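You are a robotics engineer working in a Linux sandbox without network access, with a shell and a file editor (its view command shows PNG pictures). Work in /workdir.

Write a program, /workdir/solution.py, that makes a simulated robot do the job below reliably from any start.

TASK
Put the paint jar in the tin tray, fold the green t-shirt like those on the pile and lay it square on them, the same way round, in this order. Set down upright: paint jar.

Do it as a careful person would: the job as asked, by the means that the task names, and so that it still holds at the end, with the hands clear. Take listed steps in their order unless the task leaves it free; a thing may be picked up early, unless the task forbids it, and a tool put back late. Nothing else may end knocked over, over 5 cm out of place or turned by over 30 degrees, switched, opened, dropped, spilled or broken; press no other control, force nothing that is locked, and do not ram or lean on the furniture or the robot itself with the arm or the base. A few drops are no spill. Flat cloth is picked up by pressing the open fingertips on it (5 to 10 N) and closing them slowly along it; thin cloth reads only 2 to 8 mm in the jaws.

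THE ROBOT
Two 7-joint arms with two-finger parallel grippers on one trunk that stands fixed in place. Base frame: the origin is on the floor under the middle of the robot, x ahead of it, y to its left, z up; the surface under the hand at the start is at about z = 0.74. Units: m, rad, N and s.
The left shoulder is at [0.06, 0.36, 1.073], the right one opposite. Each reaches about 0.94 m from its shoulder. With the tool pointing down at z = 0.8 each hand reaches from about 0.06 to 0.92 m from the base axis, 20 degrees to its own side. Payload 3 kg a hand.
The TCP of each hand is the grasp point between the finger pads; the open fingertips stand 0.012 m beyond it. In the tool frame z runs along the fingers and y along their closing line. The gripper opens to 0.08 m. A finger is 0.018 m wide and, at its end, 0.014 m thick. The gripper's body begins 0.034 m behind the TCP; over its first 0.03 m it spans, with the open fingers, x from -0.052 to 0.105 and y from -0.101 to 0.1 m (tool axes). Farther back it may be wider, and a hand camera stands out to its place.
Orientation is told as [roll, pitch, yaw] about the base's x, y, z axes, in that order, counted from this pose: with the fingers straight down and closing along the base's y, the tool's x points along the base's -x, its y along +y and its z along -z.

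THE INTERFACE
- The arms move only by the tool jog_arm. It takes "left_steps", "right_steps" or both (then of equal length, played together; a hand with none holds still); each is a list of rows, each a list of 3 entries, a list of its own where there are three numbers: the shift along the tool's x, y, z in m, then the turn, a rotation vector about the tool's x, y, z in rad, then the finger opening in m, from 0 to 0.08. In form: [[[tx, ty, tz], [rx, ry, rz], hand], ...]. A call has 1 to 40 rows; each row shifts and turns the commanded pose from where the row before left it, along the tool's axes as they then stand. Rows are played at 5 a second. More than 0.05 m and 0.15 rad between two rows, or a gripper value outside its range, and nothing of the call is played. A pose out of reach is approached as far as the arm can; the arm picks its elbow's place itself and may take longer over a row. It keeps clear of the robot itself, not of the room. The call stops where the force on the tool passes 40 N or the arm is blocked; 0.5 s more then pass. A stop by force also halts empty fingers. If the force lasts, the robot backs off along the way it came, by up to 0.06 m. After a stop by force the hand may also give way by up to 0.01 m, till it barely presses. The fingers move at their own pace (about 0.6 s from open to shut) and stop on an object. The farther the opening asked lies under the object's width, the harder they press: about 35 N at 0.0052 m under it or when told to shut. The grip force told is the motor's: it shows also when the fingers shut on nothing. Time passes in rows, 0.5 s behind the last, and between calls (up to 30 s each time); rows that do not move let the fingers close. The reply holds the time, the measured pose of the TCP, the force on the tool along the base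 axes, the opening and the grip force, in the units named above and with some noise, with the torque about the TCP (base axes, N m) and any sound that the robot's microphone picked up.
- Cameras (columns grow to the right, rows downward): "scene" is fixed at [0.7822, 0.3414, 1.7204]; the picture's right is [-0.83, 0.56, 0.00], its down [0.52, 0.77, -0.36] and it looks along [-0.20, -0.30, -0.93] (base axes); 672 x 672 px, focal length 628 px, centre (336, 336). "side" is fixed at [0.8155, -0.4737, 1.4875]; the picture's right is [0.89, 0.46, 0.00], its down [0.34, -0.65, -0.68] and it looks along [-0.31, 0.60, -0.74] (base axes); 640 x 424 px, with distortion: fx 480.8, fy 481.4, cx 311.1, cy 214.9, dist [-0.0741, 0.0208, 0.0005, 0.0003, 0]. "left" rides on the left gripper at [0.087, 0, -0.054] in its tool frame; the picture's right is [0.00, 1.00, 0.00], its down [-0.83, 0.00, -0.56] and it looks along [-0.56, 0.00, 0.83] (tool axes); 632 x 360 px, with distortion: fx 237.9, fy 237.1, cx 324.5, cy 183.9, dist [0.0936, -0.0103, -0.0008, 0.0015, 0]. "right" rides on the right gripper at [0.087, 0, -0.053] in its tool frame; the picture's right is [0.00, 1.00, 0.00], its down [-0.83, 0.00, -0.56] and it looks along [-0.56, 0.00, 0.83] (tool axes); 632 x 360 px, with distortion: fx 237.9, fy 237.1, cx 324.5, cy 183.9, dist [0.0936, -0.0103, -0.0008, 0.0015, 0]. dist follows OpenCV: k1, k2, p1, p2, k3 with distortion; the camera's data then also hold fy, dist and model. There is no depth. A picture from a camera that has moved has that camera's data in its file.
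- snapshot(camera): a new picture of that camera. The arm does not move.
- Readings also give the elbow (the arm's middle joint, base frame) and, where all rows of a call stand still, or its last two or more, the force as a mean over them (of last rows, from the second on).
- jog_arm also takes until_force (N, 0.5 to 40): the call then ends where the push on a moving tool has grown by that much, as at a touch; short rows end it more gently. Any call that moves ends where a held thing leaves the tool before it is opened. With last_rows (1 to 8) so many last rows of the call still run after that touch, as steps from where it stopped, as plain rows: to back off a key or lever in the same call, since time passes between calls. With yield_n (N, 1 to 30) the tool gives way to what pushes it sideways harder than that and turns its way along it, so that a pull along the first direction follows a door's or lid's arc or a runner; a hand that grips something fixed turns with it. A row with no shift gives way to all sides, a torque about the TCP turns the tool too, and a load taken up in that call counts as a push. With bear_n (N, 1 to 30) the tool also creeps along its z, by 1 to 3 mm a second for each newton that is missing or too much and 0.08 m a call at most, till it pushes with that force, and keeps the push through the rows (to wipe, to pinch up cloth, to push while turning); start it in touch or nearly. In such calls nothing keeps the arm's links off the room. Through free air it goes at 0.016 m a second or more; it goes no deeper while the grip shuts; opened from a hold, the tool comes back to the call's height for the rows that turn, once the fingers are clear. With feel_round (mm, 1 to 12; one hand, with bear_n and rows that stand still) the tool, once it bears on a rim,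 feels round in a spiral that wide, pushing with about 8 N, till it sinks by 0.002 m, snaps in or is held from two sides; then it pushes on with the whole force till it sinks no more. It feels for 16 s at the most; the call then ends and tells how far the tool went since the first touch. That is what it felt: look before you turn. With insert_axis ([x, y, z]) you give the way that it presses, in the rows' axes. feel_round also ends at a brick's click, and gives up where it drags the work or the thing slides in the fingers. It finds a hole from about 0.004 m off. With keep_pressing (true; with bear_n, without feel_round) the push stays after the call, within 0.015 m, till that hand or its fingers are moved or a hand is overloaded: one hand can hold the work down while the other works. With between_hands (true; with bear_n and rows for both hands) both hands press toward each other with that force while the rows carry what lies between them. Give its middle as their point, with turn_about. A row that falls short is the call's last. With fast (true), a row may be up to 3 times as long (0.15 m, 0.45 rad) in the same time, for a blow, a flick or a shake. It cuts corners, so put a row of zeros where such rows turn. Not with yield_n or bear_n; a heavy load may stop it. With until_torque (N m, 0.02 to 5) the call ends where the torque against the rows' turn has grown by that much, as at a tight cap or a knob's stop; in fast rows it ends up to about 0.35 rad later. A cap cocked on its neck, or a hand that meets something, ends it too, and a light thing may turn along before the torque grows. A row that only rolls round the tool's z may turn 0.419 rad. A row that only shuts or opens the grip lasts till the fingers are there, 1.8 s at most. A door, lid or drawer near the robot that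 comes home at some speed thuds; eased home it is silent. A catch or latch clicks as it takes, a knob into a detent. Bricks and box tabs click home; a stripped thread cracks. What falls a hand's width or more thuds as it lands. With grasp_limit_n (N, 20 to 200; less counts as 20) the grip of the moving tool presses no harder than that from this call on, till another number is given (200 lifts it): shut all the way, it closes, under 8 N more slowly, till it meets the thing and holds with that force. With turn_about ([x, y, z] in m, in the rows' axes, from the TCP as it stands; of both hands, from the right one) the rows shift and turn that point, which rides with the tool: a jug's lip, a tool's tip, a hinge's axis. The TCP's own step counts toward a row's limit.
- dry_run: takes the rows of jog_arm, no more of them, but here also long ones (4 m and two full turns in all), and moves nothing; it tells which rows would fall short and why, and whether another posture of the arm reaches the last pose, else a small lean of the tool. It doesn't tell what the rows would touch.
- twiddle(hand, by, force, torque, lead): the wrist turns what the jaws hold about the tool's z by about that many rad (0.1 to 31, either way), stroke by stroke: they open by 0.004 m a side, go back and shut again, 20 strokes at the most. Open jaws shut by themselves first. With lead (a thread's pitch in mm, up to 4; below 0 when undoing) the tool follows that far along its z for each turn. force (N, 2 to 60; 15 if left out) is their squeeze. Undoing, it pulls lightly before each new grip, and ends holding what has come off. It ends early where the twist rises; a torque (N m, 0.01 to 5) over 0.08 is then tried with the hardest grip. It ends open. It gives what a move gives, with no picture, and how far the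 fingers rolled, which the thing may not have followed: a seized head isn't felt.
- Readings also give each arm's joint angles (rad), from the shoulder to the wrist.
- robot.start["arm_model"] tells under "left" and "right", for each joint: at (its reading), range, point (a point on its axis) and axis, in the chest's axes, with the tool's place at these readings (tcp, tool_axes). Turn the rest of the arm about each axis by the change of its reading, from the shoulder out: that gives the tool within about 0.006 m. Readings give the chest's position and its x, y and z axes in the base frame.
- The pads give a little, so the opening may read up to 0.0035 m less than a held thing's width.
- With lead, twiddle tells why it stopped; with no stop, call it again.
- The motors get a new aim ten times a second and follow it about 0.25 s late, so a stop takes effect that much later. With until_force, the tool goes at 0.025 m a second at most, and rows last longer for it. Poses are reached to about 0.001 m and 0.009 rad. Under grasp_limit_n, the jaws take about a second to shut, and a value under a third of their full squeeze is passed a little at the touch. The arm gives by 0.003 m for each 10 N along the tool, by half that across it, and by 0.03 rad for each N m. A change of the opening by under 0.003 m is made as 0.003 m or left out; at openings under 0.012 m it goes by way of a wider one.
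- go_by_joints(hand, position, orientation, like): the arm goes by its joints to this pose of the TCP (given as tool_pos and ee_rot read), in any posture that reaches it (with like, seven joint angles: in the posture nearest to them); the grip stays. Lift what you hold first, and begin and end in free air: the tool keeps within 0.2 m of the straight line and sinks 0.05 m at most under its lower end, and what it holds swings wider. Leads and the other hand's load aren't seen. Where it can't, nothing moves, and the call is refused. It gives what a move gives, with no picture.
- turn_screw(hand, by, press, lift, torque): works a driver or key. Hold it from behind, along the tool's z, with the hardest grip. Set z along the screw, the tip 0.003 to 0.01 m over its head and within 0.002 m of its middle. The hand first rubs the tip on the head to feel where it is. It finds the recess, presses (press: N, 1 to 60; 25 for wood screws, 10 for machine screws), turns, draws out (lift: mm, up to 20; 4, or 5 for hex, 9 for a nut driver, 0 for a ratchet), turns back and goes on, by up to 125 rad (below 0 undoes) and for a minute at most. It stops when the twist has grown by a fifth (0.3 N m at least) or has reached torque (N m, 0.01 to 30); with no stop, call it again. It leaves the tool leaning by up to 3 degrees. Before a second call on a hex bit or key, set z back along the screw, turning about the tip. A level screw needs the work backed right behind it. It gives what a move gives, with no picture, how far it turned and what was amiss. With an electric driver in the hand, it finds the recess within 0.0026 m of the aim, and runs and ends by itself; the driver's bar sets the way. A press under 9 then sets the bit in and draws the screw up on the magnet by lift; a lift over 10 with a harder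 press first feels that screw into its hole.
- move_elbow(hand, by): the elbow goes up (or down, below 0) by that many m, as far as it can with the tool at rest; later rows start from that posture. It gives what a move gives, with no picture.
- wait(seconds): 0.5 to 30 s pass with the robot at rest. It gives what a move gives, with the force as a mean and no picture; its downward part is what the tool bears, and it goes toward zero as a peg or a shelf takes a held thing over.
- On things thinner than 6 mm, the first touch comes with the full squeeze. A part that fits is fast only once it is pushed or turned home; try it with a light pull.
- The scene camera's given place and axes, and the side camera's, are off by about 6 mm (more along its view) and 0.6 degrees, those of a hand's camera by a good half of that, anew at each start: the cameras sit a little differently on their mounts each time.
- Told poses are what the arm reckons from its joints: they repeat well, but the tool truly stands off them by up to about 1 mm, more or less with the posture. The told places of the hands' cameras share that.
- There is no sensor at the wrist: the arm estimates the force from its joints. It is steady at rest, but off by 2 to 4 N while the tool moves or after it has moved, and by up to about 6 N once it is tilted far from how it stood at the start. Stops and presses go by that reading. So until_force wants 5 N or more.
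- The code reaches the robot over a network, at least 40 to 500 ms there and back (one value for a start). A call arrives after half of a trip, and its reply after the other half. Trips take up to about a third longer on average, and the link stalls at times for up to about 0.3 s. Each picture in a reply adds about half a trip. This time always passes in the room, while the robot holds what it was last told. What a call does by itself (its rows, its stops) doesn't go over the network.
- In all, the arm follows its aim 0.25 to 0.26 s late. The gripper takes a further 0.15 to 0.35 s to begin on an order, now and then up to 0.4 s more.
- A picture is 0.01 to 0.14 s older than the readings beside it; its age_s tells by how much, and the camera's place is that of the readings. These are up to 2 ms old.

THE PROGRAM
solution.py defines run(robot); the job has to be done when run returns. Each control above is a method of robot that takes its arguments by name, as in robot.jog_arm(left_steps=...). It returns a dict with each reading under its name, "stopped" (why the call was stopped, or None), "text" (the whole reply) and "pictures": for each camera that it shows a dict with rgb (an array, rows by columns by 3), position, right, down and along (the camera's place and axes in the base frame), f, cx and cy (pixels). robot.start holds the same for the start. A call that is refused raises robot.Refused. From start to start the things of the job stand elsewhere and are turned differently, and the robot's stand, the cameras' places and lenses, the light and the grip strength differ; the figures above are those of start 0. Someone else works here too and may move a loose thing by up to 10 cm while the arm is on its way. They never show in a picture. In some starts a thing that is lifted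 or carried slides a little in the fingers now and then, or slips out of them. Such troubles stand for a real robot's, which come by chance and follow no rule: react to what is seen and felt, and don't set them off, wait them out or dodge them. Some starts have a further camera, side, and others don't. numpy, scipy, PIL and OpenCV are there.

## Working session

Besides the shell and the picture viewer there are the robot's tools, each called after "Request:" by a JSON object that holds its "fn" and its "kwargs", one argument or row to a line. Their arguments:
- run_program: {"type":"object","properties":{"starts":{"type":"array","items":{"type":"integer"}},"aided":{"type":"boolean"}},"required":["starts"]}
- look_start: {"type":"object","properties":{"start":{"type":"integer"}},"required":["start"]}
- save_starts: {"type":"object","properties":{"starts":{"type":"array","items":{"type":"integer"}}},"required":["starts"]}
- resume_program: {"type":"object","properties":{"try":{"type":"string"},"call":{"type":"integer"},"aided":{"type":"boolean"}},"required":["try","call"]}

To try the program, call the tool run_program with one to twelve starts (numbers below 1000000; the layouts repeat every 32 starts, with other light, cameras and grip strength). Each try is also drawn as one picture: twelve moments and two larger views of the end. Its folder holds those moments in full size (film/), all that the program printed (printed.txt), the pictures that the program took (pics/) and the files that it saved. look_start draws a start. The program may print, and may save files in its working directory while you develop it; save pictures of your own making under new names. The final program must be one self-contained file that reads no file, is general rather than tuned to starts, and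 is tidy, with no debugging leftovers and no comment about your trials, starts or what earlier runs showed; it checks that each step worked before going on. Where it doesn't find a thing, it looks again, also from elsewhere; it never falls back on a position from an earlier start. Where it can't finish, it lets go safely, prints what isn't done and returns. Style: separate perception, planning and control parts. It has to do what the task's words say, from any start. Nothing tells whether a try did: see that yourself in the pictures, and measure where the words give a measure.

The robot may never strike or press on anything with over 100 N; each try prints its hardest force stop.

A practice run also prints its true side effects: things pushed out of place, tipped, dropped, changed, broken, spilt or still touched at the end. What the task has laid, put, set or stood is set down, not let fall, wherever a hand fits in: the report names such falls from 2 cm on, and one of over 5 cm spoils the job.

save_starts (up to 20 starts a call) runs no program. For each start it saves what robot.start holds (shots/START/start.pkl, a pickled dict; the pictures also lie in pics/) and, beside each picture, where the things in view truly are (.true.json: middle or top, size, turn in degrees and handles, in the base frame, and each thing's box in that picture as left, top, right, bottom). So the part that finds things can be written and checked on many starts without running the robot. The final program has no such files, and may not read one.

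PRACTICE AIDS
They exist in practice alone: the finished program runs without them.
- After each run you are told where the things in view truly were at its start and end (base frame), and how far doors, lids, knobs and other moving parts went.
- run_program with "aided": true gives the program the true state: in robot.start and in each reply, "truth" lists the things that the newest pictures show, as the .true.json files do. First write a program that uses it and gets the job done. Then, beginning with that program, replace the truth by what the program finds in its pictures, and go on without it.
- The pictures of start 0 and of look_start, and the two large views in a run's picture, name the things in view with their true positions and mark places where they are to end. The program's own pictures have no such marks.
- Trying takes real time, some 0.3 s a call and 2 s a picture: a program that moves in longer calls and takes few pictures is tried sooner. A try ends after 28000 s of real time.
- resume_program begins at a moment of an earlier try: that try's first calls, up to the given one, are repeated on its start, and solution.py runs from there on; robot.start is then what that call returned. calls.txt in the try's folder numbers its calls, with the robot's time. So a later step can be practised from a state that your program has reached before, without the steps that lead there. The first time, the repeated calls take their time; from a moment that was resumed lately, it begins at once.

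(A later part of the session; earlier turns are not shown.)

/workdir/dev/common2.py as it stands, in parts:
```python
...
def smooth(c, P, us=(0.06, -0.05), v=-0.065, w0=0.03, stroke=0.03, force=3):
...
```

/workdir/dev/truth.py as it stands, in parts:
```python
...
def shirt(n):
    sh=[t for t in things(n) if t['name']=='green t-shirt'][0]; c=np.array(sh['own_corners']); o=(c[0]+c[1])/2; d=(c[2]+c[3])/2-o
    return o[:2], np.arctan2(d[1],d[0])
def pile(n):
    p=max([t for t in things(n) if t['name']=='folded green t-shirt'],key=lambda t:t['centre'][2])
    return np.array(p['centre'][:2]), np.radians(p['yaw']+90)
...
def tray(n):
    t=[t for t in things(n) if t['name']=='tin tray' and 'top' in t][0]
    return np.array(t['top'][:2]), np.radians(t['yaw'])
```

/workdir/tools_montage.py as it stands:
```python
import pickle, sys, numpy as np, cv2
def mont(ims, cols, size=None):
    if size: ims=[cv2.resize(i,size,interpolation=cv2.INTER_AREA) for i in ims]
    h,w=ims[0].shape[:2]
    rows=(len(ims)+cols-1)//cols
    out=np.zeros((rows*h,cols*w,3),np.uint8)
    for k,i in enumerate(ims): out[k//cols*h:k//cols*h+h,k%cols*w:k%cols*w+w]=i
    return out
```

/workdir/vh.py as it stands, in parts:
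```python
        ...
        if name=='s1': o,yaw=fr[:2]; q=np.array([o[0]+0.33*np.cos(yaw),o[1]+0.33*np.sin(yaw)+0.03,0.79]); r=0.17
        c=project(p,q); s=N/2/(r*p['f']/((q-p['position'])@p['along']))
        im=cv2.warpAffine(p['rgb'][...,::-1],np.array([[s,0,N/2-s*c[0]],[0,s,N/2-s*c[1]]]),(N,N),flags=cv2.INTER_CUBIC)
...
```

View /workdir/tmp/a.png

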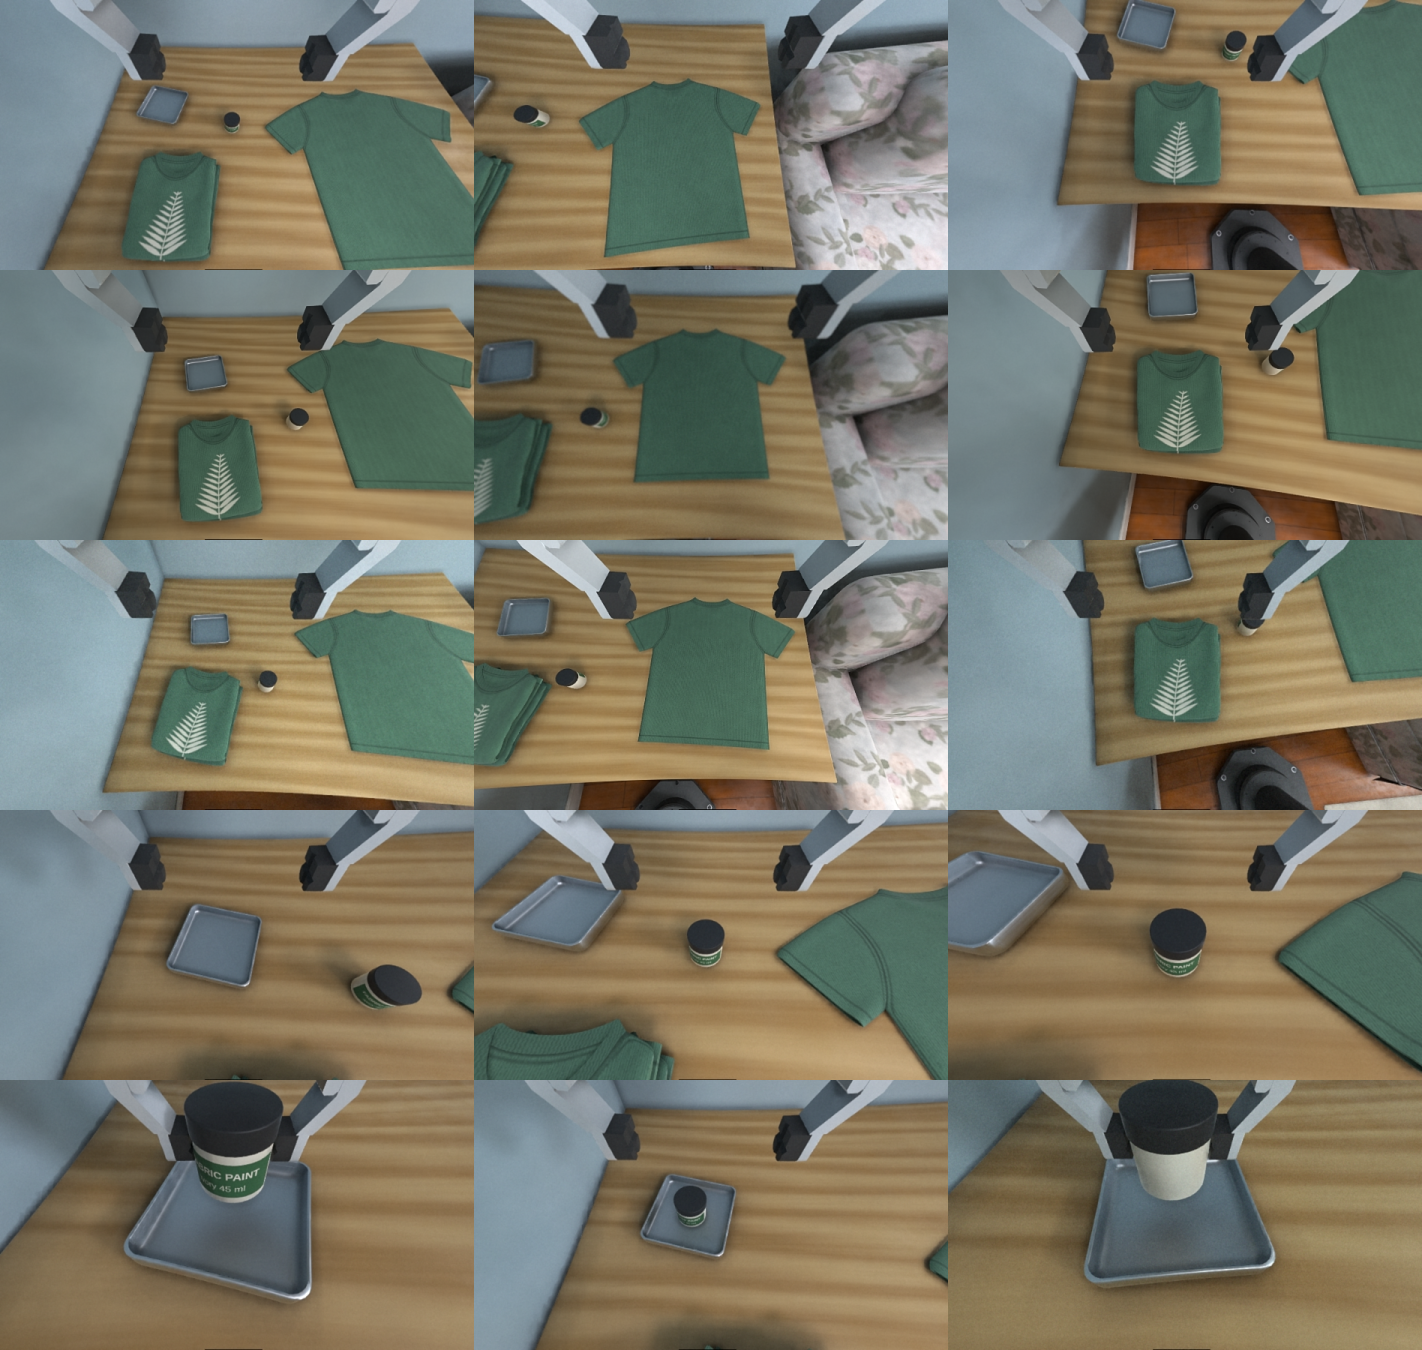

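Request:
{"fn": "run_program", "kwargs": {
  "starts": [13,17,18,19,22,24,27,28,29,31],
  "aided": true
}}

```text
start 13: the program ran to its end; ended at 18 s after 19 calls; force stops 0; side effects: none; picture: runs/030_start13/film.png
truly, at the start (base frame, m): paint jar middle [0.626, 0.203, 0.764], turned -127.0 degrees; tin tray top [0.683, 0.376, 0.744], turned -113.0 degrees; green t-shirt middle [0.494, -0.108, 0.742], its own corners (two of the hem, then the upper outer ends) [[0.27, -0.284, 0.742], [0.256, 0.049, 0.742], [0.598, 0.149, 0.743], [0.619, -0.355, 0.743]], the middle of its top edge [0.697, -0.099, 0.742], 100% lying open; folded green t-shirt middle [0.427, 0.287, 0.771], turned -96.0 degrees; tin tray middle [0.683, 0.376, 0.75], turned -113.0 degrees; folded green t-shirt middle [0.424, 0.273, 0.75], turned -99.0 degrees
truly, at the end (base frame, m): paint jar middle [0.684, 0.375, 0.768], turned -127.0 degrees; tin tray top [0.683, 0.376, 0.744], turned -113.0 degrees; green t-shirt middle [0.494, -0.108, 0.742], its own corners (two of the hem, then the upper outer ends) [[0.27, -0.284, 0.742], [0.256, 0.049, 0.742], [0.598, 0.149, 0.743], [0.619, -0.355, 0.743]], the middle of its top edge [0.697, -0.099, 0.742], 100% lying open; tin tray middle [0.683, 0.376, 0.75], turned -113.0 degrees; folded green t-shirt middle [0.427, 0.287, 0.771], turned -96.0 degrees; folded green t-shirt middle [0.424, 0.273, 0.75], turned -99.0 degrees
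STOP 15.2 stopped in row 4 (left hand): the force on the tool changed by as much as was asked; the c [[0.6827, 0.3758, 0.7761]]
w 0.0434 0.0434 z 0.7761 [-0.9, 1.0, 0.6]

start 17: the program ran to its end; ended at 21 s after 19 calls; force stops 0; side effects: none; picture: runs/030_start17/film.png
truly, at the start (base frame, m): paint jar middle [0.619, 0.181, 0.764], turned 31.0 degrees; tin tray top [0.654, 0.335, 0.744], turned -89.0 degrees; green t-shirt middle [0.51, -0.17, 0.742], its own corners (two of the hem, then the upper outer ends) [[0.3, -0.363, 0.742], [0.26, -0.033, 0.742], [0.594, 0.094, 0.743], [0.654, -0.407, 0.743]], the middle of its top edge [0.711, -0.146, 0.742], 100% lying open; folded green t-shirt middle [0.418, 0.343, 0.771], turned -77.0 degrees; folded green t-shirt middle [0.42, 0.341, 0.75], turned -79.0 degrees; tin tray middle [0.654, 0.335, 0.75], turned -89.0 degrees
truly, at the end (base frame, m): paint jar middle [0.654, 0.334, 0.768], turned 31.0 degrees; tin tray top [0.654, 0.335, 0.744], turned -89.0 degrees; green t-shirt middle [0.51, -0.17, 0.742], its own corners (two of the hem, then the upper outer ends) [[0.3, -0.363, 0.742], [0.26, -0.033, 0.742], [0.594, 0.094, 0.743], [0.654, -0.407, 0.743]], the middle of its top edge [0.711, -0.146, 0.742], 100% lying open; tin tray middle [0.654, 0.335, 0.75], turned -89.0 degrees; folded green t-shirt middle [0.418, 0.343, 0.771], turned -77.0 degrees; folded green t-shirt middle [0.42, 0.341, 0.75], turned -79.0 degrees
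STOP 17.2 stopped in row 4 (left hand): the force on the tool changed by as much as was asked; the c [[0.6552, 0.3355, 0.7767]]
w 0.0432 0.0432 z 0.7767 [0.5, 0.1, 2.0]

start 18: the program ran to its end; ended at 17 s after 19 calls; force stops 0; side effects: none; picture: runs/030_start18/film.png
truly, at the start (base frame, m): paint jar middle [0.766, 0.198, 0.764], turned 83.0 degrees; tin tray top [0.766, 0.307, 0.744], turned -100.0 degrees; green t-shirt middle [0.646, -0.152, 0.742], its own corners (two of the hem, then the upper outer ends) [[0.417, -0.323, 0.742], [0.412, 0.01, 0.742], [0.757, 0.102, 0.743], [0.765, -0.402, 0.743]], the middle of its top edge [0.849, -0.149, 0.742], 100% lying open; folded green t-shirt middle [0.539, 0.298, 0.771], turned -90.0 degrees; folded green t-shirt middle [0.538, 0.289, 0.75], turned -93.0 degrees; tin tray middle [0.766, 0.307, 0.75], turned -100.0 degrees
truly, at the end (base frame, m): paint jar middle [0.763, 0.198, 0.764], turned 81.0 degrees; tin tray top [0.766, 0.3, 0.744], turned -100.0 degrees; green t-shirt middle [0.646, -0.152, 0.742], its own corners (two of the hem, then the upper outer ends) [[0.417, -0.323, 0.742], [0.412, 0.01, 0.742], [0.757, 0.102, 0.743], [0.765, -0.402, 0.743]], the middle of its top edge [0.849, -0.149, 0.742], 100% lying open; tin tray middle [0.766, 0.3, 0.75], turned -100.0 degrees; folded green t-shirt middle [0.539, 0.298, 0.771], turned -90.0 degrees; folded green t-shirt middle [0.538, 0.289, 0.75], turned -93.0 degrees
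STOP 10.7 stopped in row 5 (left hand): the held thing left the tool; the commanded pose is now the  [[0.7653, 0.2675, 0.8139]]
w 0.0432 0.0 z 0.7656 [0.5, 1.3, 0.2]

start 19: the program ran to its end; ended at 18 s after 19 calls; force stops 0; side effects: none; picture: runs/030_start19/film.png
truly, at the start (base frame, m): paint jar middle [0.795, 0.205, 0.764], turned -115.0 degrees; tin tray top [0.767, 0.369, 0.744], turned -86.0 degrees; green t-shirt middle [0.633, -0.155, 0.742], its own corners (two of the hem, then the upper outer ends) [[0.475, -0.393, 0.742], [0.357, -0.081, 0.742], [0.651, 0.122, 0.743], [0.829, -0.351, 0.743]], the middle of its top edge [0.822, -0.083, 0.742], 100% lying open; folded green t-shirt middle [0.486, 0.224, 0.771], turned -84.0 degrees; folded green t-shirt middle [0.488, 0.219, 0.75], turned -87.0 degrees; tin tray middle [0.767, 0.369, 0.75], turned -86.0 degrees
truly, at the end (base frame, m): paint jar middle [0.766, 0.369, 0.768], turned -115.0 degrees; tin tray top [0.767, 0.369, 0.744], turned -86.0 degrees; green t-shirt middle [0.633, -0.155, 0.742], its own corners (two of the hem, then the upper outer ends) [[0.475, -0.393, 0.742], [0.357, -0.081, 0.742], [0.651, 0.122, 0.743], [0.829, -0.351, 0.743]], the middle of its top edge [0.822, -0.083, 0.742], 100% lying open; tin tray middle [0.767, 0.369, 0.75], turned -86.0 degrees; folded green t-shirt middle [0.486, 0.224, 0.771], turned -84.0 degrees; folded green t-shirt middle [0.488, 0.219, 0.75], turned -87.0 degrees
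STOP 14.8 stopped in row 4 (left hand): the force on the tool changed by as much as was asked; the c [[0.7669, 0.3691, 0.776]]
w 0.0432 0.0432 z 0.776 [-0.2, 0.1, 1.5]

start 22: the program ran to its end; ended at 22 s after 19 calls; force stops 0; side effects: none; picture: runs/030_start22/film.png
truly, at the start (base frame, m): paint jar middle [0.78, 0.175, 0.764], turned -163.0 degrees; tin tray top [0.663, 0.377, 0.744], turned -60.0 degrees; green t-shirt middle [0.55, -0.16, 0.742], its own corners (two of the hem, then the upper outer ends) [[0.294, -0.286, 0.742], [0.349, 0.043, 0.742], [0.705, 0.07, 0.743], [0.621, -0.428, 0.743]], the middle of its top edge [0.75, -0.194, 0.742], 100% lying open; folded green t-shirt middle [0.418, 0.286, 0.771], turned -95.0 degrees; folded green t-shirt middle [0.416, 0.273, 0.75], turned -97.0 degrees; tin tray middle [0.663, 0.377, 0.75], turned -60.0 degrees
truly, at the end (base frame, m): paint jar middle [0.663, 0.378, 0.768], turned -163.0 degrees; tin tray top [0.663, 0.377, 0.744], turned -60.0 degrees; green t-shirt middle [0.55, -0.16, 0.742], its own corners (two of the hem, then the upper outer ends) [[0.294, -0.286, 0.742], [0.349, 0.043, 0.742], [0.705, 0.07, 0.743], [0.621, -0.428, 0.743]], the middle of its top edge [0.75, -0.194, 0.742], 100% lying open; tin tray middle [0.663, 0.377, 0.75], turned -60.0 degrees; folded green t-shirt middle [0.418, 0.286, 0.771], turned -95.0 degrees; folded green t-shirt middle [0.416, 0.273, 0.75], turned -97.0 degrees
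STOP 18.6 stopped in row 4 (left hand): the force on the tool changed by as much as was asked; the c [[0.6633, 0.3775, 0.7759]]
w 0.0434 0.0434 z 0.7759 [0.4, 0.2, 0.9]

start 24: the program ran to its end; ended at 20 s after 19 calls; force stops 0; side effects: none; picture: runs/030_start24/film.png
truly, at the start (base frame, m): paint jar middle [0.785, 0.175, 0.764], turned 89.0 degrees; tin tray top [0.817, 0.362, 0.744], turned -107.0 degrees; green t-shirt middle [0.657, -0.148, 0.742], its own corners (two of the hem, then the upper outer ends) [[0.493, -0.381, 0.742], [0.383, -0.067, 0.742], [0.682, 0.128, 0.743], [0.848, -0.349, 0.743]], the middle of its top edge [0.848, -0.081, 0.742], 100% lying open; folded green t-shirt middle [0.524, 0.378, 0.771], turned -80.0 degrees; folded green t-shirt middle [0.526, 0.376, 0.75], turned -82.0 degrees; tin tray middle [0.817, 0.362, 0.75], turned -107.0 degrees
truly, at the end (base frame, m): paint jar middle [0.816, 0.362, 0.768], turned 89.0 degrees; tin tray top [0.817, 0.362, 0.744], turned -107.0 degrees; green t-shirt middle [0.657, -0.148, 0.742], its own corners (two of the hem, then the upper outer ends) [[0.493, -0.381, 0.742], [0.383, -0.067, 0.742], [0.682, 0.128, 0.743], [0.848, -0.349, 0.743]], the middle of its top edge [0.848, -0.081, 0.742], 100% lying open; tin tray middle [0.817, 0.362, 0.75], turned -107.0 degrees; folded green t-shirt middle [0.524, 0.378, 0.771], turned -80.0 degrees; folded green t-shirt middle [0.526, 0.376, 0.75], turned -82.0 degrees
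STOP 16.3 stopped in row 4 (left hand): the force on the tool changed by as much as was asked; the c [[0.8178, 0.3618, 0.7766]]
w 0.0435 0.0435 z 0.7766 [0.4, 0.8, 1.2]

start 27: the program ran to its end; ended at 18 s after 19 calls; force stops 0; side effects: none; picture: runs/030_start27/film.png
truly, at the start (base frame, m): paint jar middle [0.711, 0.314, 0.764], turned 139.0 degrees; tin tray top [0.839, 0.388, 0.744], turned -116.0 degrees; green t-shirt middle [0.669, -0.074, 0.742], its own corners (two of the hem, then the upper outer ends) [[0.436, -0.239, 0.742], [0.439, 0.094, 0.742], [0.786, 0.178, 0.743], [0.782, -0.327, 0.743]], the middle of its top edge [0.872, -0.075, 0.742], 100% lying open; folded green t-shirt middle [0.576, 0.492, 0.771], turned -81.0 degrees; folded green t-shirt middle [0.578, 0.49, 0.75], turned -84.0 degrees; tin tray middle [0.839, 0.388, 0.75], turned -116.0 degrees
truly, at the end (base frame, m): paint jar middle [0.84, 0.388, 0.768], turned 139.0 degrees; tin tray top [0.839, 0.388, 0.744], turned -116.0 degrees; green t-shirt middle [0.669, -0.074, 0.742], its own corners (two of the hem, then the upper outer ends) [[0.436, -0.239, 0.742], [0.439, 0.094, 0.742], [0.786, 0.178, 0.743], [0.782, -0.327, 0.743]], the middle of its top edge [0.872, -0.075, 0.742], 100% lying open; tin tray middle [0.839, 0.388, 0.75], turned -116.0 degrees; folded green t-shirt middle [0.576, 0.492, 0.771], turned -81.0 degrees; folded green t-shirt middle [0.578, 0.49, 0.75], turned -84.0 degrees
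STOP 15.0 stopped in row 4 (left hand): the force on the tool changed by as much as was asked; the c [[0.8398, 0.3878, 0.776]]
w 0.0433 0.0433 z 0.776 [-0.1, 0.3, -0.1]

start 28: the program ran to its end; ended at 21 s after 19 calls; force stops 0; side effects: none; picture: runs/030_start28/film.png
truly, at the start (base frame, m): paint jar middle [0.674, 0.169, 0.764], turned 141.0 degrees; tin tray top [0.675, 0.388, 0.744], turned -114.0 degrees; green t-shirt middle [0.529, -0.177, 0.742], its own corners (two of the hem, then the upper outer ends) [[0.3, -0.347, 0.742], [0.295, -0.014, 0.742], [0.64, 0.077, 0.743], [0.648, -0.428, 0.743]], the middle of its top edge [0.732, -0.174, 0.742], 100% lying open; folded green t-shirt middle [0.43, 0.283, 0.771], turned -102.0 degrees; folded green t-shirt middle [0.427, 0.272, 0.75], turned -105.0 degrees; tin tray middle [0.675, 0.388, 0.75], turned -114.0 degrees
truly, at the end (base frame, m): paint jar middle [0.675, 0.388, 0.768], turned 140.0 degrees; tin tray top [0.675, 0.388, 0.744], turned -114.0 degrees; green t-shirt middle [0.529, -0.177, 0.742], its own corners (two of the hem, then the upper outer ends) [[0.3, -0.347, 0.742], [0.295, -0.014, 0.742], [0.64, 0.077, 0.743], [0.648, -0.428, 0.743]], the middle of its top edge [0.732, -0.174, 0.742], 100% lying open; tin tray middle [0.675, 0.388, 0.75], turned -114.0 degrees; folded green t-shirt middle [0.43, 0.283, 0.771], turned -102.0 degrees; folded green t-shirt middle [0.427, 0.272, 0.75], turned -105.0 degrees
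STOP 17.0 stopped in row 4 (left hand): the force on the tool changed by as much as was asked; the c [[0.6751, 0.3883, 0.7772]]
w 0.0433 0.0433 z 0.7772 [1.3, -0.6, 1.1]

start 29: the program ran to its end; ended at 25 s after 19 calls; force stops 0; side effects: none; picture: runs/030_start29/film.png
truly, at the start (base frame, m): paint jar middle [0.724, 0.197, 0.764], turned -137.0 degrees; tin tray top [0.811, 0.34, 0.744], turned -79.0 degrees; green t-shirt middle [0.668, -0.168, 0.742], its own corners (two of the hem, then the upper outer ends) [[0.435, -0.333, 0.742], [0.438, 0.0, 0.742], [0.785, 0.083, 0.743], [0.781, -0.422, 0.743]], the middle of its top edge [0.871, -0.17, 0.742], 100% lying open; folded green t-shirt middle [0.568, 0.385, 0.771], turned -78.0 degrees; folded green t-shirt middle [0.57, 0.383, 0.75], turned -81.0 degrees; tin tray middle [0.811, 0.34, 0.75], turned -79.0 degrees
truly, at the end (base frame, m): paint jar middle [0.81, 0.341, 0.768], turned -137.0 degrees; tin tray top [0.811, 0.34, 0.744], turned -79.0 degrees; green t-shirt middle [0.668, -0.168, 0.742], its own corners (two of the hem, then the upper outer ends) [[0.435, -0.333, 0.742], [0.438, 0.0, 0.742], [0.785, 0.083, 0.743], [0.781, -0.422, 0.743]], the middle of its top edge [0.871, -0.17, 0.742], 100% lying open; tin tray middle [0.811, 0.34, 0.75], turned -79.0 degrees; folded green t-shirt middle [0.568, 0.385, 0.771], turned -78.0 degrees; folded green t-shirt middle [0.57, 0.383, 0.75], turned -81.0 degrees
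STOP 20.8 stopped in row 4 (left hand): the force on the tool changed by as much as was asked; the c [[0.8114, 0.3407, 0.7754]]
w 0.0431 0.0431 z 0.7754 [-0.6, 0.4, 0.6]

start 31: the program ran to its end; ended at 18 s after 19 calls; force stops 0; side effects: none; picture: runs/030_start31/film.png
truly, at the start (base frame, m): paint jar middle [0.769, 0.119, 0.764], turned 55.0 degrees; tin tray top [0.719, 0.353, 0.744], turned -125.0 degrees; green t-shirt middle [0.55, -0.159, 0.742], its own corners (two of the hem, then the upper outer ends) [[0.341, -0.353, 0.742], [0.3, -0.023, 0.742], [0.633, 0.105, 0.743], [0.695, -0.396, 0.743]], the middle of its top edge [0.751, -0.134, 0.742], 100% lying open; folded green t-shirt middle [0.419, 0.309, 0.771], turned -93.0 degrees; folded green t-shirt middle [0.417, 0.298, 0.75], turned -96.0 degrees; tin tray middle [0.719, 0.353, 0.75], turned -125.0 degrees
truly, at the end (base frame, m): paint jar middle [0.719, 0.353, 0.768], turned 55.0 degrees; tin tray top [0.719, 0.353, 0.744], turned -125.0 degrees; green t-shirt middle [0.55, -0.159, 0.742], its own corners (two of the hem, then the upper outer ends) [[0.341, -0.353, 0.742], [0.3, -0.023, 0.742], [0.633, 0.105, 0.743], [0.695, -0.396, 0.743]], the middle of its top edge [0.751, -0.134, 0.742], 100% lying open; tin tray middle [0.719, 0.353, 0.75], turned -125.0 degrees; folded green t-shirt middle [0.419, 0.309, 0.771], turned -93.0 degrees; folded green t-shirt middle [0.417, 0.298, 0.75], turned -96.0 degrees
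STOP 15.2 stopped in row 4 (left hand): the force on the tool changed by as much as was asked; the c [[0.7191, 0.3531, 0.7764]]
w 0.0435 0.0435 z 0.7764 [-0.8, 0.1, 1.9]
```

```bash
cd /workdir; python3 -c "
import pickle
p,t=pickle.load(open('runs/025_start0/pile2.pkl','rb'))
for x in t: print(x)
"; grep -h moved runs/029*/printed.txt runs/030*/printed.txt
```

```text
{'name': 'paint jar', 'centre': [0.775, 0.362, 0.768], 'size': [0.044, 0.044, 0.048], 'yaw': -107.0, 'tilt': 0, 'foot_top_z': [0.744, 0.792]}
{'name': 'tin tray', 'top': [0.775, 0.363, 0.744], 'size': [0.108, 0.108], 'yaw': -75.0}
{'name': 'green t-shirt', 'centre': [0.494, 0.271, 0.794], 'corners': [[0.59, 0.164, 0.776], [0.611, 0.367, 0.791], [0.407, 0.359, 0.798], [0.401, 0.188, 0.811]], 'top_z': 0.823, 'own_corners': [[0.616, 0.349, 0.78], [0.583, 0.19, 0.787], [0.516, 0.314, 0.794], [0.502, 0.217, 0.783]], 'lies_open': 0.28, 'neck': [0.601, 0.288, 0.789]}
{'name': 'folded green t-shirt', 'centre': [0.506, 0.278, 0.771], 'size': [0.189, 0.229, 0.021], 'yaw': -92.0, 'tilt': 0, 'foot_top_z': [0.761, 0.782]}
{'name': 'folded green t-shirt', 'centre': [0.504, 0.267, 0.75], 'size': [0.189, 0.229, 0.021], 'yaw': -94.0, 'tilt': 0, 'foot_top_z': [0.738, 0.762]}
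{'name': 'tin tray', 'centre': [0.775, 0.363, 0.75], 'size': [0.12, 0.12, 0.02], 'yaw': -75.0, 'tilt': 0, 'foot_top_z': [0.74, 0.76]}
moved 1 0.054708317466359666
```

```bash
mkdir -p /workdir/src && cd /workdir/src && cat > a_head.py <<'EOF'
"""Put the paint jar in the tin tray, then fold the t-shirt and lay it on the pile.

The shirt lies face down.  Its sides are folded in, its hem is folded up to the collar, and
both hands turn the packet over like a page on to the pile, where it is stroked smooth.

Parts: geometry, perception (hand cameras), planning (poses and paths), control, the job.
"""
from collections import namedtuple

import cv2
import numpy as np
from scipy import ndimage
from scipy.optimize import least_squares
from scipy.spatial.transform import Rotation

# The things of the job (m).  On a garment u runs from the hem to the collar and v to the left.
TABLE_Z = 0.74
JAR_WIDTH, JAR_HEIGHT, LID_HEIGHT = 0.044, 0.048, 0.014
TRAY_SIDE, TRAY_HEIGHT, TRAY_FLOOR = 0.12, 0.02, 0.004
PILE_LENGTH, PILE_WIDTH, PILE_Z = 0.229, 0.189, TABLE_Z + 0.042
HEM_HALF, SHIRT_LENGTH = 0.1665, 0.452
SHIRT_HALF = [(0.0, HEM_HALF), (0.265, HEM_HALF), (0.25, 0.20), (0.346, 0.2525), (0.415, 0.137), (SHIRT_LENGTH, 0.055)]
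SHIRT_OUTLINE = np.array(SHIRT_HALF + [(0.435, 0.0)] + [(u, -v) for u, v in reversed(SHIRT_HALF)])

# The robot (m).
HANDS = ("left", "right")
SIDE = {"left": 1, "right": -1}
SHOULDER = {"left": np.array([0.06, 0.36, 1.073]), "right": np.array([0.06, -0.36, 1.073])}
UPPER_ARM, FOREARM, WRIST_OFFSET, HAND_LENGTH = 0.327, 0.393, 0.088, 0.207
FINGERTIP, FINGER_THICKNESS, OPEN = 0.012, 0.014, 0.08
HAND_BODY = np.array([(x, side * y, z) for x, y in ((0.035, 0.101), (-0.035, 0.101), (0.105, 0.03))
                      for side in (1, -1) for z in (-0.034, -0.07)])


class Unfinished(Exception):
    """A step of the job could not be done."""


# ---------------------------------------------------------------------------------------------
# Geometry
# ---------------------------------------------------------------------------------------------
UP = np.array([0.0, 0.0, 1.0])


class Frame:
    """A level frame on the table: an origin and the heading of its u axis."""

    def __init__(self, origin, yaw=0.0):
        self.origin = np.array([origin[0], origin[1], 0.0])
        self.yaw = float(yaw)
        self.u = np.array([np.cos(yaw), np.sin(yaw), 0.0])
        self.v = np.cross(UP, self.u)

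    def at(self, u, v, z=0.0):
        return self.origin + np.multiply.outer(u, self.u) + np.multiply.outer(v, self.v) + z * UP

    def local(self, point):
        return (point - self.origin) @ self.u, (point - self.origin) @ self.v

    def shifted(self, u, v=0.0, yaw=0.0):
        return Frame(self.at(u, v), self.yaw + yaw)


BASE = Frame((0.0, 0.0))


def rectangle(length, width):
    return np.array([(-1, -1), (-1, 1), (1, 1), (1, -1)]) * (length / 2, width / 2)


def level_distance(a, b):
    return float(np.hypot(a[0] - b[0], a[1] - b[1]))


def tool_axes(yaw=0.0, pitch=0.0, roll=0.0):
    """The tool's axes (columns) for an orientation as the robot tells it."""
    return Rotation.from_euler("xyz", [roll, pitch, yaw]).as_matrix() @ np.diag([-1.0, 1.0, -1.0])


def lean(direction, angle):
    """The turn that swings downward fingers toward a level direction."""
    return Rotation.from_rotvec(np.cross(direction, UP) * angle).as_matrix()


EOF
cat > b_see.py <<'EOF'
# ---------------------------------------------------------------------------------------------
# Perception
# ---------------------------------------------------------------------------------------------
TABLE_AREA = ((0.2, 1.05), (-0.6, 0.75))


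def project(camera, points):
    """Pixels of points in the base frame; those out of the lens's field land off the picture."""
    offset = points - camera["position"]
    depth = np.maximum(offset @ camera["along"], 1e-3)
    x, y = offset @ camera["right"] / depth, offset @ camera["down"] / depth
    k1, k2, p1, p2, k3 = camera.get("dist", np.zeros(5))
    r2 = np.minimum(x * x + y * y, 3.0)
    gain = 1 + r2 * (k1 + r2 * (k2 + r2 * k3))
    column = camera["f"] * (x * gain + 2 * p1 * x * y + p2 * (r2 + 2 * x * x)) + camera["cx"]
    row = camera.get("fy", camera["f"]) * (y * gain + p1 * (r2 + 2 * y * y) + 2 * p2 * x * y) + camera["cy"]
    return np.where(r2 < 3.0, column, -9).astype(np.float32), np.where(r2 < 3.0, row, -9).astype(np.float32)


class View:
    """A hand camera's picture.  Colours are taken relative to the table's wood, which cancels
    the light and the camera's cast."""

    def __init__(self, picture, opening):
        self.camera = picture
        rgb = cv2.GaussianBlur(picture["rgb"].astype(np.float32), (0, 0), 0.8) + 4
        red, green, blue = np.moveaxis(np.log(rgb), -1, 0)
        rows, columns = np.indices(red.shape)
        between_fingers = np.abs(columns - picture["cx"]) < picture["f"] * opening / 0.25 * (opening > 0.06)
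        clear = (rows < picture["cy"] + 0.24 * picture["f"]) | between_fingers
        tone = np.dstack([green - red, blue - green, np.log(rgb.sum(-1))])
        wooden = clear & (red - blue > 0.25) & (red - green < 0.55 * (red - blue)) & (red > green)
        tone -= np.median(tone[wooden if wooden.any() else clear], axis=0)
        self.layers = np.dstack([tone, clear]).astype(np.float32)


class TopView:
    """A view as it would look from straight above, true to scale at the height z."""

    def __init__(self, view, frame, z, area, cell=0.001):
        self.frame, self.cell = frame, cell
        self.u, self.v = (np.arange(low, high, cell) for low, high in area)
        pixels = project(view.camera, frame.at(*np.meshgrid(self.u, self.v, indexing="ij"), z))
        greener, bluer, self.light, clear = np.moveaxis(cv2.remap(view.layers, *pixels, cv2.INTER_LINEAR), -1, 0)
        self.seen = clear > 0.99
        self.cloth = self.seen & (greener - 0.8 * bluer > 0.17) & (greener > 0.2)
        self.grey = self.seen & ~self.cloth & (greener + bluer > 0.4)
        self.dark = self.grey & (self.light < -0.55)
        self.wood = self.seen & (np.abs(greener) < 0.14) & (np.abs(bluer) < 0.2)

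    def disc(self, diameter):
        size = int(diameter / self.cell) | 1
        return cv2.getStructuringElement(cv2.MORPH_ELLIPSE, (size, size))

    def solid(self, mask, speck=0.004, gap=0.008):
        """The mask without specks, cracks and holes."""
        mask = cv2.morphologyEx(mask.astype(np.uint8), cv2.MORPH_OPEN, self.disc(speck))
        return ndimage.binary_fill_holes(cv2.morphologyEx(mask, cv2.MORPH_CLOSE, self.disc(gap)))

    def index(self, u, v):
        return np.array([(u - self.u[0]) / self.cell, (v - self.v[0]) / self.cell])


def placed(outline, u, v, yaw):
    cos, sin = np.cos(yaw), np.sin(yaw)
    return outline @ [[cos, sin], [-sin, cos]] + (u, v)


def search_outline(top, mask, outline, yaws):
    """The frame in which the outline best covers the mask and leaves a margin free, and a
    score for it (1 is perfect)."""
    signed = np.where(top.seen, np.where(mask, 1, -1), 0).astype(np.float32)
    middle = outline.mean(0)
    half = int((np.linalg.norm(outline - middle, axis=1).max() + 0.03) / top.cell)
    best = (None, -np.inf)
    for yaw in yaws:
        inside = np.zeros((2 * half + 1,) * 2, np.uint8)
        corners = placed(outline - middle, 0, 0, yaw)[:, ::-1] / top.cell + half
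        cv2.fillPoly(inside, [np.round(corners).astype(np.int32)], 1)
        margin = cv2.dilate(inside, top.disc(0.04)) - inside
        pattern = (inside / inside.sum() - margin / margin.sum()).astype(np.float32) / 2
        scores = cv2.filter2D(signed, -1, pattern, borderType=cv2.BORDER_CONSTANT)
        i, j = np.unravel_index(scores.argmax(), scores.shape)
        if scores[i, j] > best[1]:
            best = (top.frame.shifted(top.u[i], top.v[j], yaw).shifted(*-middle), float(scores[i, j]))
    return best


def fit_outline(top, mask, outline):
    """The frame, near the top view's own, that lays the outline on the mask's border, and the
    share of the outline that is seen on that border."""
    distance = (ndimage.distance_transform_edt(~mask) - ndimage.distance_transform_edt(mask)) * top.cell
    usable = cv2.erode(top.seen.astype(np.uint8), top.disc(0.016))
    rim = np.vstack([np.linspace(a, b, int(np.linalg.norm(b - a) / 0.004), endpoint=False)
                     for a, b in zip(outline, np.roll(outline, -1, axis=0))])
    visible = ndimage.map_coordinates(usable, top.index(*rim.T), order=0) > 0
    if visible.sum() < 10:
        return top.frame, 0.0

    def misfit(shift):
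        return ndimage.map_coordinates(distance, top.index(*placed(rim[visible], *shift).T), order=1, mode="nearest")

    fit = least_squares(misfit, np.zeros(3), loss="soft_l1", f_scale=0.003, x_scale=[0.01, 0.01, 0.1])
    return top.frame.shifted(*fit.x), float((np.abs(fit.fun) < 0.008).sum() / len(rim))


def find_outline(view, select, z, outline, yaws, area=TABLE_AREA):
    """Where an outline lies at the height z, and how much of it was confirmed."""
    top = TopView(view, BASE, z, area, cell=0.004)
    frame, score = search_outline(top, select(top), outline, yaws)
    if score < 0.45:
        return None, 0.0
    top = TopView(view, frame, z, list(zip(outline.min(0) - 0.04, outline.max(0) + 0.04)))
    return fit_outline(top, select(top), outline)


def cloth_of(top):
    return top.solid(top.cloth)


def metal_of(top):
    return top.solid(top.grey)


def around(point, radius):
    return [(point[0] - radius, point[0] + radius), (point[1] - radius, point[1] + radius)]


def find_shirt(view, least=0.6):
    """The frame at the middle of the open shirt's hem."""
    frame, share = find_outline(view, cloth_of, TABLE_Z + 0.004, SHIRT_OUTLINE, np.radians(np.arange(-180, 180, 6)))
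    return frame if share >= least else None


def find_pile(view, least=0.5, area=TABLE_AREA):
    """The frame at the middle of the pile's top."""
    outline = rectangle(PILE_LENGTH, PILE_WIDTH)
    frame, share = find_outline(view, cloth_of, PILE_Z - 0.004, outline, np.radians(np.arange(-90, 90, 5)), area)
    return frame if share >= least else None


def find_tray(view, least=0.55, area=TABLE_AREA):
    outline = rectangle(TRAY_SIDE, TRAY_SIDE)
    frame, share = find_outline(view, metal_of, TABLE_Z + 0.016, outline, np.radians(np.arange(-45, 45, 6)), area)
    return frame if share >= least else None


def find_jar(view, area=TABLE_AREA, foot=TABLE_Z):
    """The middle of the upright jar, from its round black lid."""
    top = TopView(view, BASE, foot + JAR_HEIGHT - LID_HEIGHT / 2, area, cell=0.0015)
    labels, _ = ndimage.label(top.solid(top.dark, speck=0.012))
    best, best_error = None, 1.0
    for label, box in enumerate(ndimage.find_objects(labels), start=1):
        blob = labels == label
        if (cv2.dilate(blob.astype(np.uint8), top.disc(0.004)) & ~top.seen).any():
            continue
        i, j = np.nonzero(blob)
        points = np.stack([top.u[i], top.v[j]])
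        middle = np.append(points.mean(1), foot + JAR_HEIGHT)
        short, long = 4 * np.sqrt(np.maximum(np.linalg.eigvalsh(np.cov(points)), 0))
        sight = middle - view.camera["position"]
        side_seen = LID_HEIGHT * np.hypot(*sight[:2]) / abs(sight[2])
        error = max(abs(short - JAR_WIDTH) / 0.009, abs(long - JAR_WIDTH - side_seen) / 0.012)
        if error < best_error:
            best, best_error = middle * (1, 1, 0), error
    return best


def table_edge(view, start, direction):
    """How far the table is seen to go on from a point along a level direction."""
    top = TopView(view, Frame(start, np.arctan2(direction[1], direction[0])), TABLE_Z, ((0, 0.6), (-0.1, 0.1)), 0.002)
    return float(np.median([top.u[column].max(initial=0.0) for column in top.solid(top.wood, speck=0.008).T]))


EOF
cd /workdir && cat > tp.py <<'EOF'
import sys,glob,pickle,time,numpy as np
sys.path.insert(0,'dev'); import truth as T; from laydata import *
exec(open('src/a_head.py').read()+open('src/b_see.py').read())
def V(d,name,w=0.08):
    p,t=pickle.load(open(f'{d}/{name}.pkl','rb')); return View(p,w),t
def ferr(F,o,yaw,mod=2*np.pi):
    if F is None: return '       None        '
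    G=Frame(o,yaw); u,v=G.local(F.origin); return '%5.1f %5.1f %5.1f  '%(u*1e3,v*1e3,np.degrees((F.yaw-yaw+mod/2)%mod-mod/2))
def perr(p,q): return '   None    ' if p is None else '%5.1f %5.1f'%tuple((p[:2]-np.array(q[:2]))*1e3)
for d in sorted(glob.glob('runs/029_*')+glob.glob('runs/030_*'),key=lambda d:int(d.split('start')[1])):
    n=int(d.split('start')[1]); t0=time.time()
    L,_=V(d,'surveyL'); R,_=V(d,'surveyR'); P,_=V(d,'pile'); Tr,_=V(d,'tray'); H,_=V(d,'held',0.043); Pl,tp=V(d,'placed')
    s='%2d sh '%n+ferr(find_shirt(R),*T.shirt(n))+'pile '+ferr(find_pile(L),*T.pile(n))+ferr(find_pile(P),*T.pile(n))
    s+='tray '+''.join(ferr(find_tray(x,least=l),*T.tray(n),np.pi/2) for x,l in ((L,.55),(Tr,.55),(H,.35)))
    s+='jar '+perr(find_jar(L),T.jar(n))
    for k in (0,1):
        J,t=V(d,'jar%d'%k); s+=' | '+perr(find_jar(J),[x for x in t if x['name']=='paint jar'][0]['centre'])
    s+=' | '+perr(find_jar(Pl,foot=0.744),[x for x in tp if x['name']=='paint jar'][0]['centre'])
    po=T.pile(n)[0]; so=T.shirt(n)[0]
    s+=' wall %4.0f front %4.0f'%(1e3*(po[1]+table_edge(P,po,(0,1))-EDGES[n]),1e3*(so[0]+0.02-table_edge(R,so+[0.02,0],(-1,0))-FRONTS[n]))
    print(s,'%.1fs'%(time.time()-t0))
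EOF
python3 tp.py
```

```text
 0 sh  -3.4  -1.9   0.0  pile        None               None        tray  -3.0   7.1   0.4   -2.1   6.3   0.2   -2.6   4.7   0.3  jar   4.7   3.4 |   5.8   3.2 |   6.0   3.0 |   4.7   2.8 wall    2 front   19 1.6s
 1 sh  -3.6  -0.6  -0.5  pile        None               None        tray   2.6   2.4   0.2    2.0   1.9   0.1    2.9   0.5  -0.3  jar   0.3  -4.1 |   1.3  -2.2 |   2.8  -2.1 |   2.3  -2.6 wall    3 front    7 1.5s
 2 sh  -9.0  -8.9   0.3  pile -13.9  -5.0  -0.0  -11.2  -2.9  -0.1  tray   3.0  -4.0   0.7    2.7  -2.0   0.6    4.6  -4.3  -0.0  jar  -3.2  -4.9 |  -1.1  -2.0 |   0.1  -2.0 |  -1.4  -1.9 wall    0 front    4 1.6s
 3 sh  -6.4  -2.6   0.1  pile        None               None        tray   0.4  -0.5   0.0   -0.9  -0.1  -0.3   -0.7   0.5  -0.6  jar  -1.4  -0.1 |   1.3   0.8 |    None     |   0.4   1.0 wall    2 front    1 1.4s
 4 sh   0.2   1.4   0.3  pile        None               None        tray   0.3   0.9  -0.2    0.6   1.4  -0.1    0.9   2.3   0.1  jar  -0.9  -0.3 |   1.1  -1.9 |   2.0  -2.1 |   0.3  -1.2 wall  -12 front    1 1.5s
 5 sh  -0.5  -0.7  -0.1  pile        None               None        tray   5.6  -0.1  -0.4    3.9  -1.1  -0.3    3.7  -0.7  -0.6  jar  -3.9  -5.3 |  -2.0  -4.0 |  -1.5  -2.8 |  -3.2  -3.1 wall    1 front    7 1.5s
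 6 sh  -7.1   0.8   0.1  pile        None         -7.4   5.9  -0.5  tray  -5.0   7.5  -0.0   -5.3   2.9  -0.3   -6.3  -0.8   0.9  jar   6.2   3.7 |   1.4   5.4 |   1.1   5.5 |  -0.2   7.0 wall    2 front   19 1.5s
 7 sh  -4.0  -4.2   0.0  pile        None               None        tray   4.1  -2.6   0.7    3.3   0.8   0.6    2.8   2.0   0.5  jar   2.4  -3.4 |   1.4  -2.6 |   2.1  -2.2 |   0.2  -2.5 wall   -6 front  -10 1.5s
 8 sh  -3.8  -2.9   0.1  pile  -7.8   3.7  -0.9   -7.8   2.1  -0.7  tray  -6.3   1.1  -0.0   -3.3   1.1  -0.5   -0.6  -2.1  -0.1  jar   0.6   2.5 |   2.9   2.7 |   3.9   1.8 |   1.4   3.3 wall   12 front  -13 1.1s
 9 sh  -6.7   3.9  -0.0  pile -19.9  -0.0  -2.0         None        tray   2.7  -4.3  -1.0    2.2  -3.4  -0.8    2.5  -2.6  -0.6  jar  -7.0  -2.5 |  -3.2  -2.7 |  -2.6  -3.0 |  -3.8  -2.7 wall    6 front   54 1.1s
10 sh  -2.2  -0.2   0.3  pile -10.0  -3.8  -0.5   -4.2  -1.0  -0.6  tray  -2.5   5.5  -0.1   -1.2   4.2  -0.0    1.0   1.5  -1.0  jar   3.7  -2.9 |   4.2  -2.1 |   4.8  -1.8 |   4.1  -1.4 wall   -2 front   52 1.1s
11 sh  -2.8  -5.1  -0.1  pile        None               None        tray   2.6   1.8   0.4   -0.4   2.0  -0.3   -1.2   2.1  -0.2  jar   0.3  -0.6 |   1.2   1.5 |   1.5   2.5 |   1.8   0.4 wall    0 front   -5 1.2s
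13 sh  -6.5   3.8  -0.3  pile        None               None        tray   1.3   2.3   0.3   -0.2   0.7   0.3   -2.0   1.5   1.3  jar   0.5  -0.2 |   1.0  -0.3 |   1.2   0.3 |   0.1   0.0 wall    1 front   48 1.3s
17 sh  -9.8  -0.7  -0.3  pile -13.8  -0.6  -3.1   -2.9  -1.8   0.1  tray   1.4   5.8   0.0    0.1   6.1  -0.2   -0.5   2.2   0.2  jar   5.3  -3.9 |   7.4  -0.3 |   8.0  -0.1 |   7.2   0.4 wall    9 front   54 1.3s
18 sh  -6.3   0.7  -0.3  pile        None               None        tray  -1.8  -1.2  -0.7   -1.5   0.4  -0.4   15.1   2.9  -0.4  jar  -0.4   1.0 |   2.5   0.1 |   4.0  -0.2 |  -1.0   1.2 wall    6 front  -19 1.3s
19 sh  -7.4   4.7   0.1  pile        None               None        tray  -0.8  -2.2   0.2   -2.4   0.4   0.4   -2.6   0.3   0.1  jar  -3.6  -0.1 |   0.9   1.0 |   1.2   1.6 |  -0.3   1.9 wall   -4 front   57 1.4s
22 sh  -9.7  -5.0   0.3  pile        None               None        tray   1.5   4.3  -0.9    1.5   3.3  -1.0    1.5   1.9  -0.9  jar   0.5  -0.3 |   3.1   0.6 |   2.9   0.1 |   1.9  -0.2 wall   -2 front   97 1.5s
24 sh  -5.1  -2.9   0.4  pile        None               None        tray  -4.3   1.8   0.1   -2.3   3.3   0.0   -0.6   3.3  -0.1  jar   2.9   2.0 |   4.9  -0.6 |   5.3  -0.5 |   3.7   0.1 wall    0 front    1 1.6s
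27 sh  -7.6  -1.7   0.0  pile -11.5  -3.0   0.6   -8.7   0.2  -0.5  tray  -2.3   1.3   0.4    0.5   1.5  -0.4    3.7  -0.5  -0.5  jar  -0.4   0.6 |   1.2  -2.3 |   2.4  -2.3 |   0.6  -1.1 wall    8 front   -6 1.7s
28 sh  -6.1   3.9   0.0  pile        None               None        tray  -1.7   2.1   0.3   -1.6   1.5   0.5   -1.3   0.7  -0.3  jar   1.6  -0.8 |   2.4   0.3 |   3.1   0.4 |   2.2  -0.1 wall    3 front   79 1.6s
29 sh  -4.3   2.0   0.0  pile  -6.2  -7.9  -0.1         None        tray   3.2   7.5   0.6    3.3   5.0   0.2    2.4   2.3   1.1  jar   7.1  -4.7 |   6.4  -3.2 |   6.6  -3.3 |   5.6  -2.8 wall   -9 front    5 1.6s
31 sh  -6.0   0.3  -0.1  pile        None               None        tray   2.6  -2.9   1.0    0.6   0.5   0.7    0.9  -0.1   0.4  jar    None     |  -0.6  -1.3 |   1.0  -1.4 |  -2.0  -1.5 wall   -1 front   97 1.6s
```

```bash
cd /workdir && cat > tq.py <<'EOF'
import sys,glob,pickle,time,numpy as np
sys.path.insert(0,'dev'); import truth as T; from laydata import *
from tools_montage import mont
exec(open('src/a_head.py').read()+open('src/b_see.py').read())
def V(d,name,w=0.08):
    p,t=pickle.load(open(f'{d}/{name}.pkl','rb')); return View(p,w),t
def draw(view,F,z,area,outline,cell=0.001):
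    top=TopView(view,F,z,area,cell)
    px=project(view.camera,F.at(*np.meshgrid(top.u,top.v,indexing='ij'),z))
    im=cv2.remap(view.camera['rgb'],*px,cv2.INTER_LINEAR)[...,::-1].copy()
    for m,c in ((cloth_of(top),(255,255,0)),):
        cs,_=cv2.findContours(m.astype(np.uint8),cv2.RETR_LIST,cv2.CHAIN_APPROX_NONE); cv2.drawContours(im,cs,-1,c,1)
    cv2.polylines(im,[np.round(top.index(*outline.T).T[:,::-1]).astype(np.int32)],True,(0,0,255),1)
    return im[::-1,::-1]
if __name__=='__main__':
  ims=[]
  for n in (0,1,3,4,7,11):
    ims.append(draw(V('runs/029_start%d'%n,'pile')[0],Frame(*T.pile(n)),0.778,((-.16,.16),(-.16,.16)),rectangle(PILE_LENGTH,PILE_WIDTH)))
  for n in (2,4):
    ims.append(draw(V('runs/029_start%d'%n,'surveyR')[0],Frame(*T.shirt(n)),0.744,((-.06,.516),(-.288,.288)),SHIRT_OUTLINE,0.0018))
  cv2.imwrite('tmp/a.png',mont(ims,4,(400,400)))
EOF
python3 tq.py
```

```text
(no output)
```

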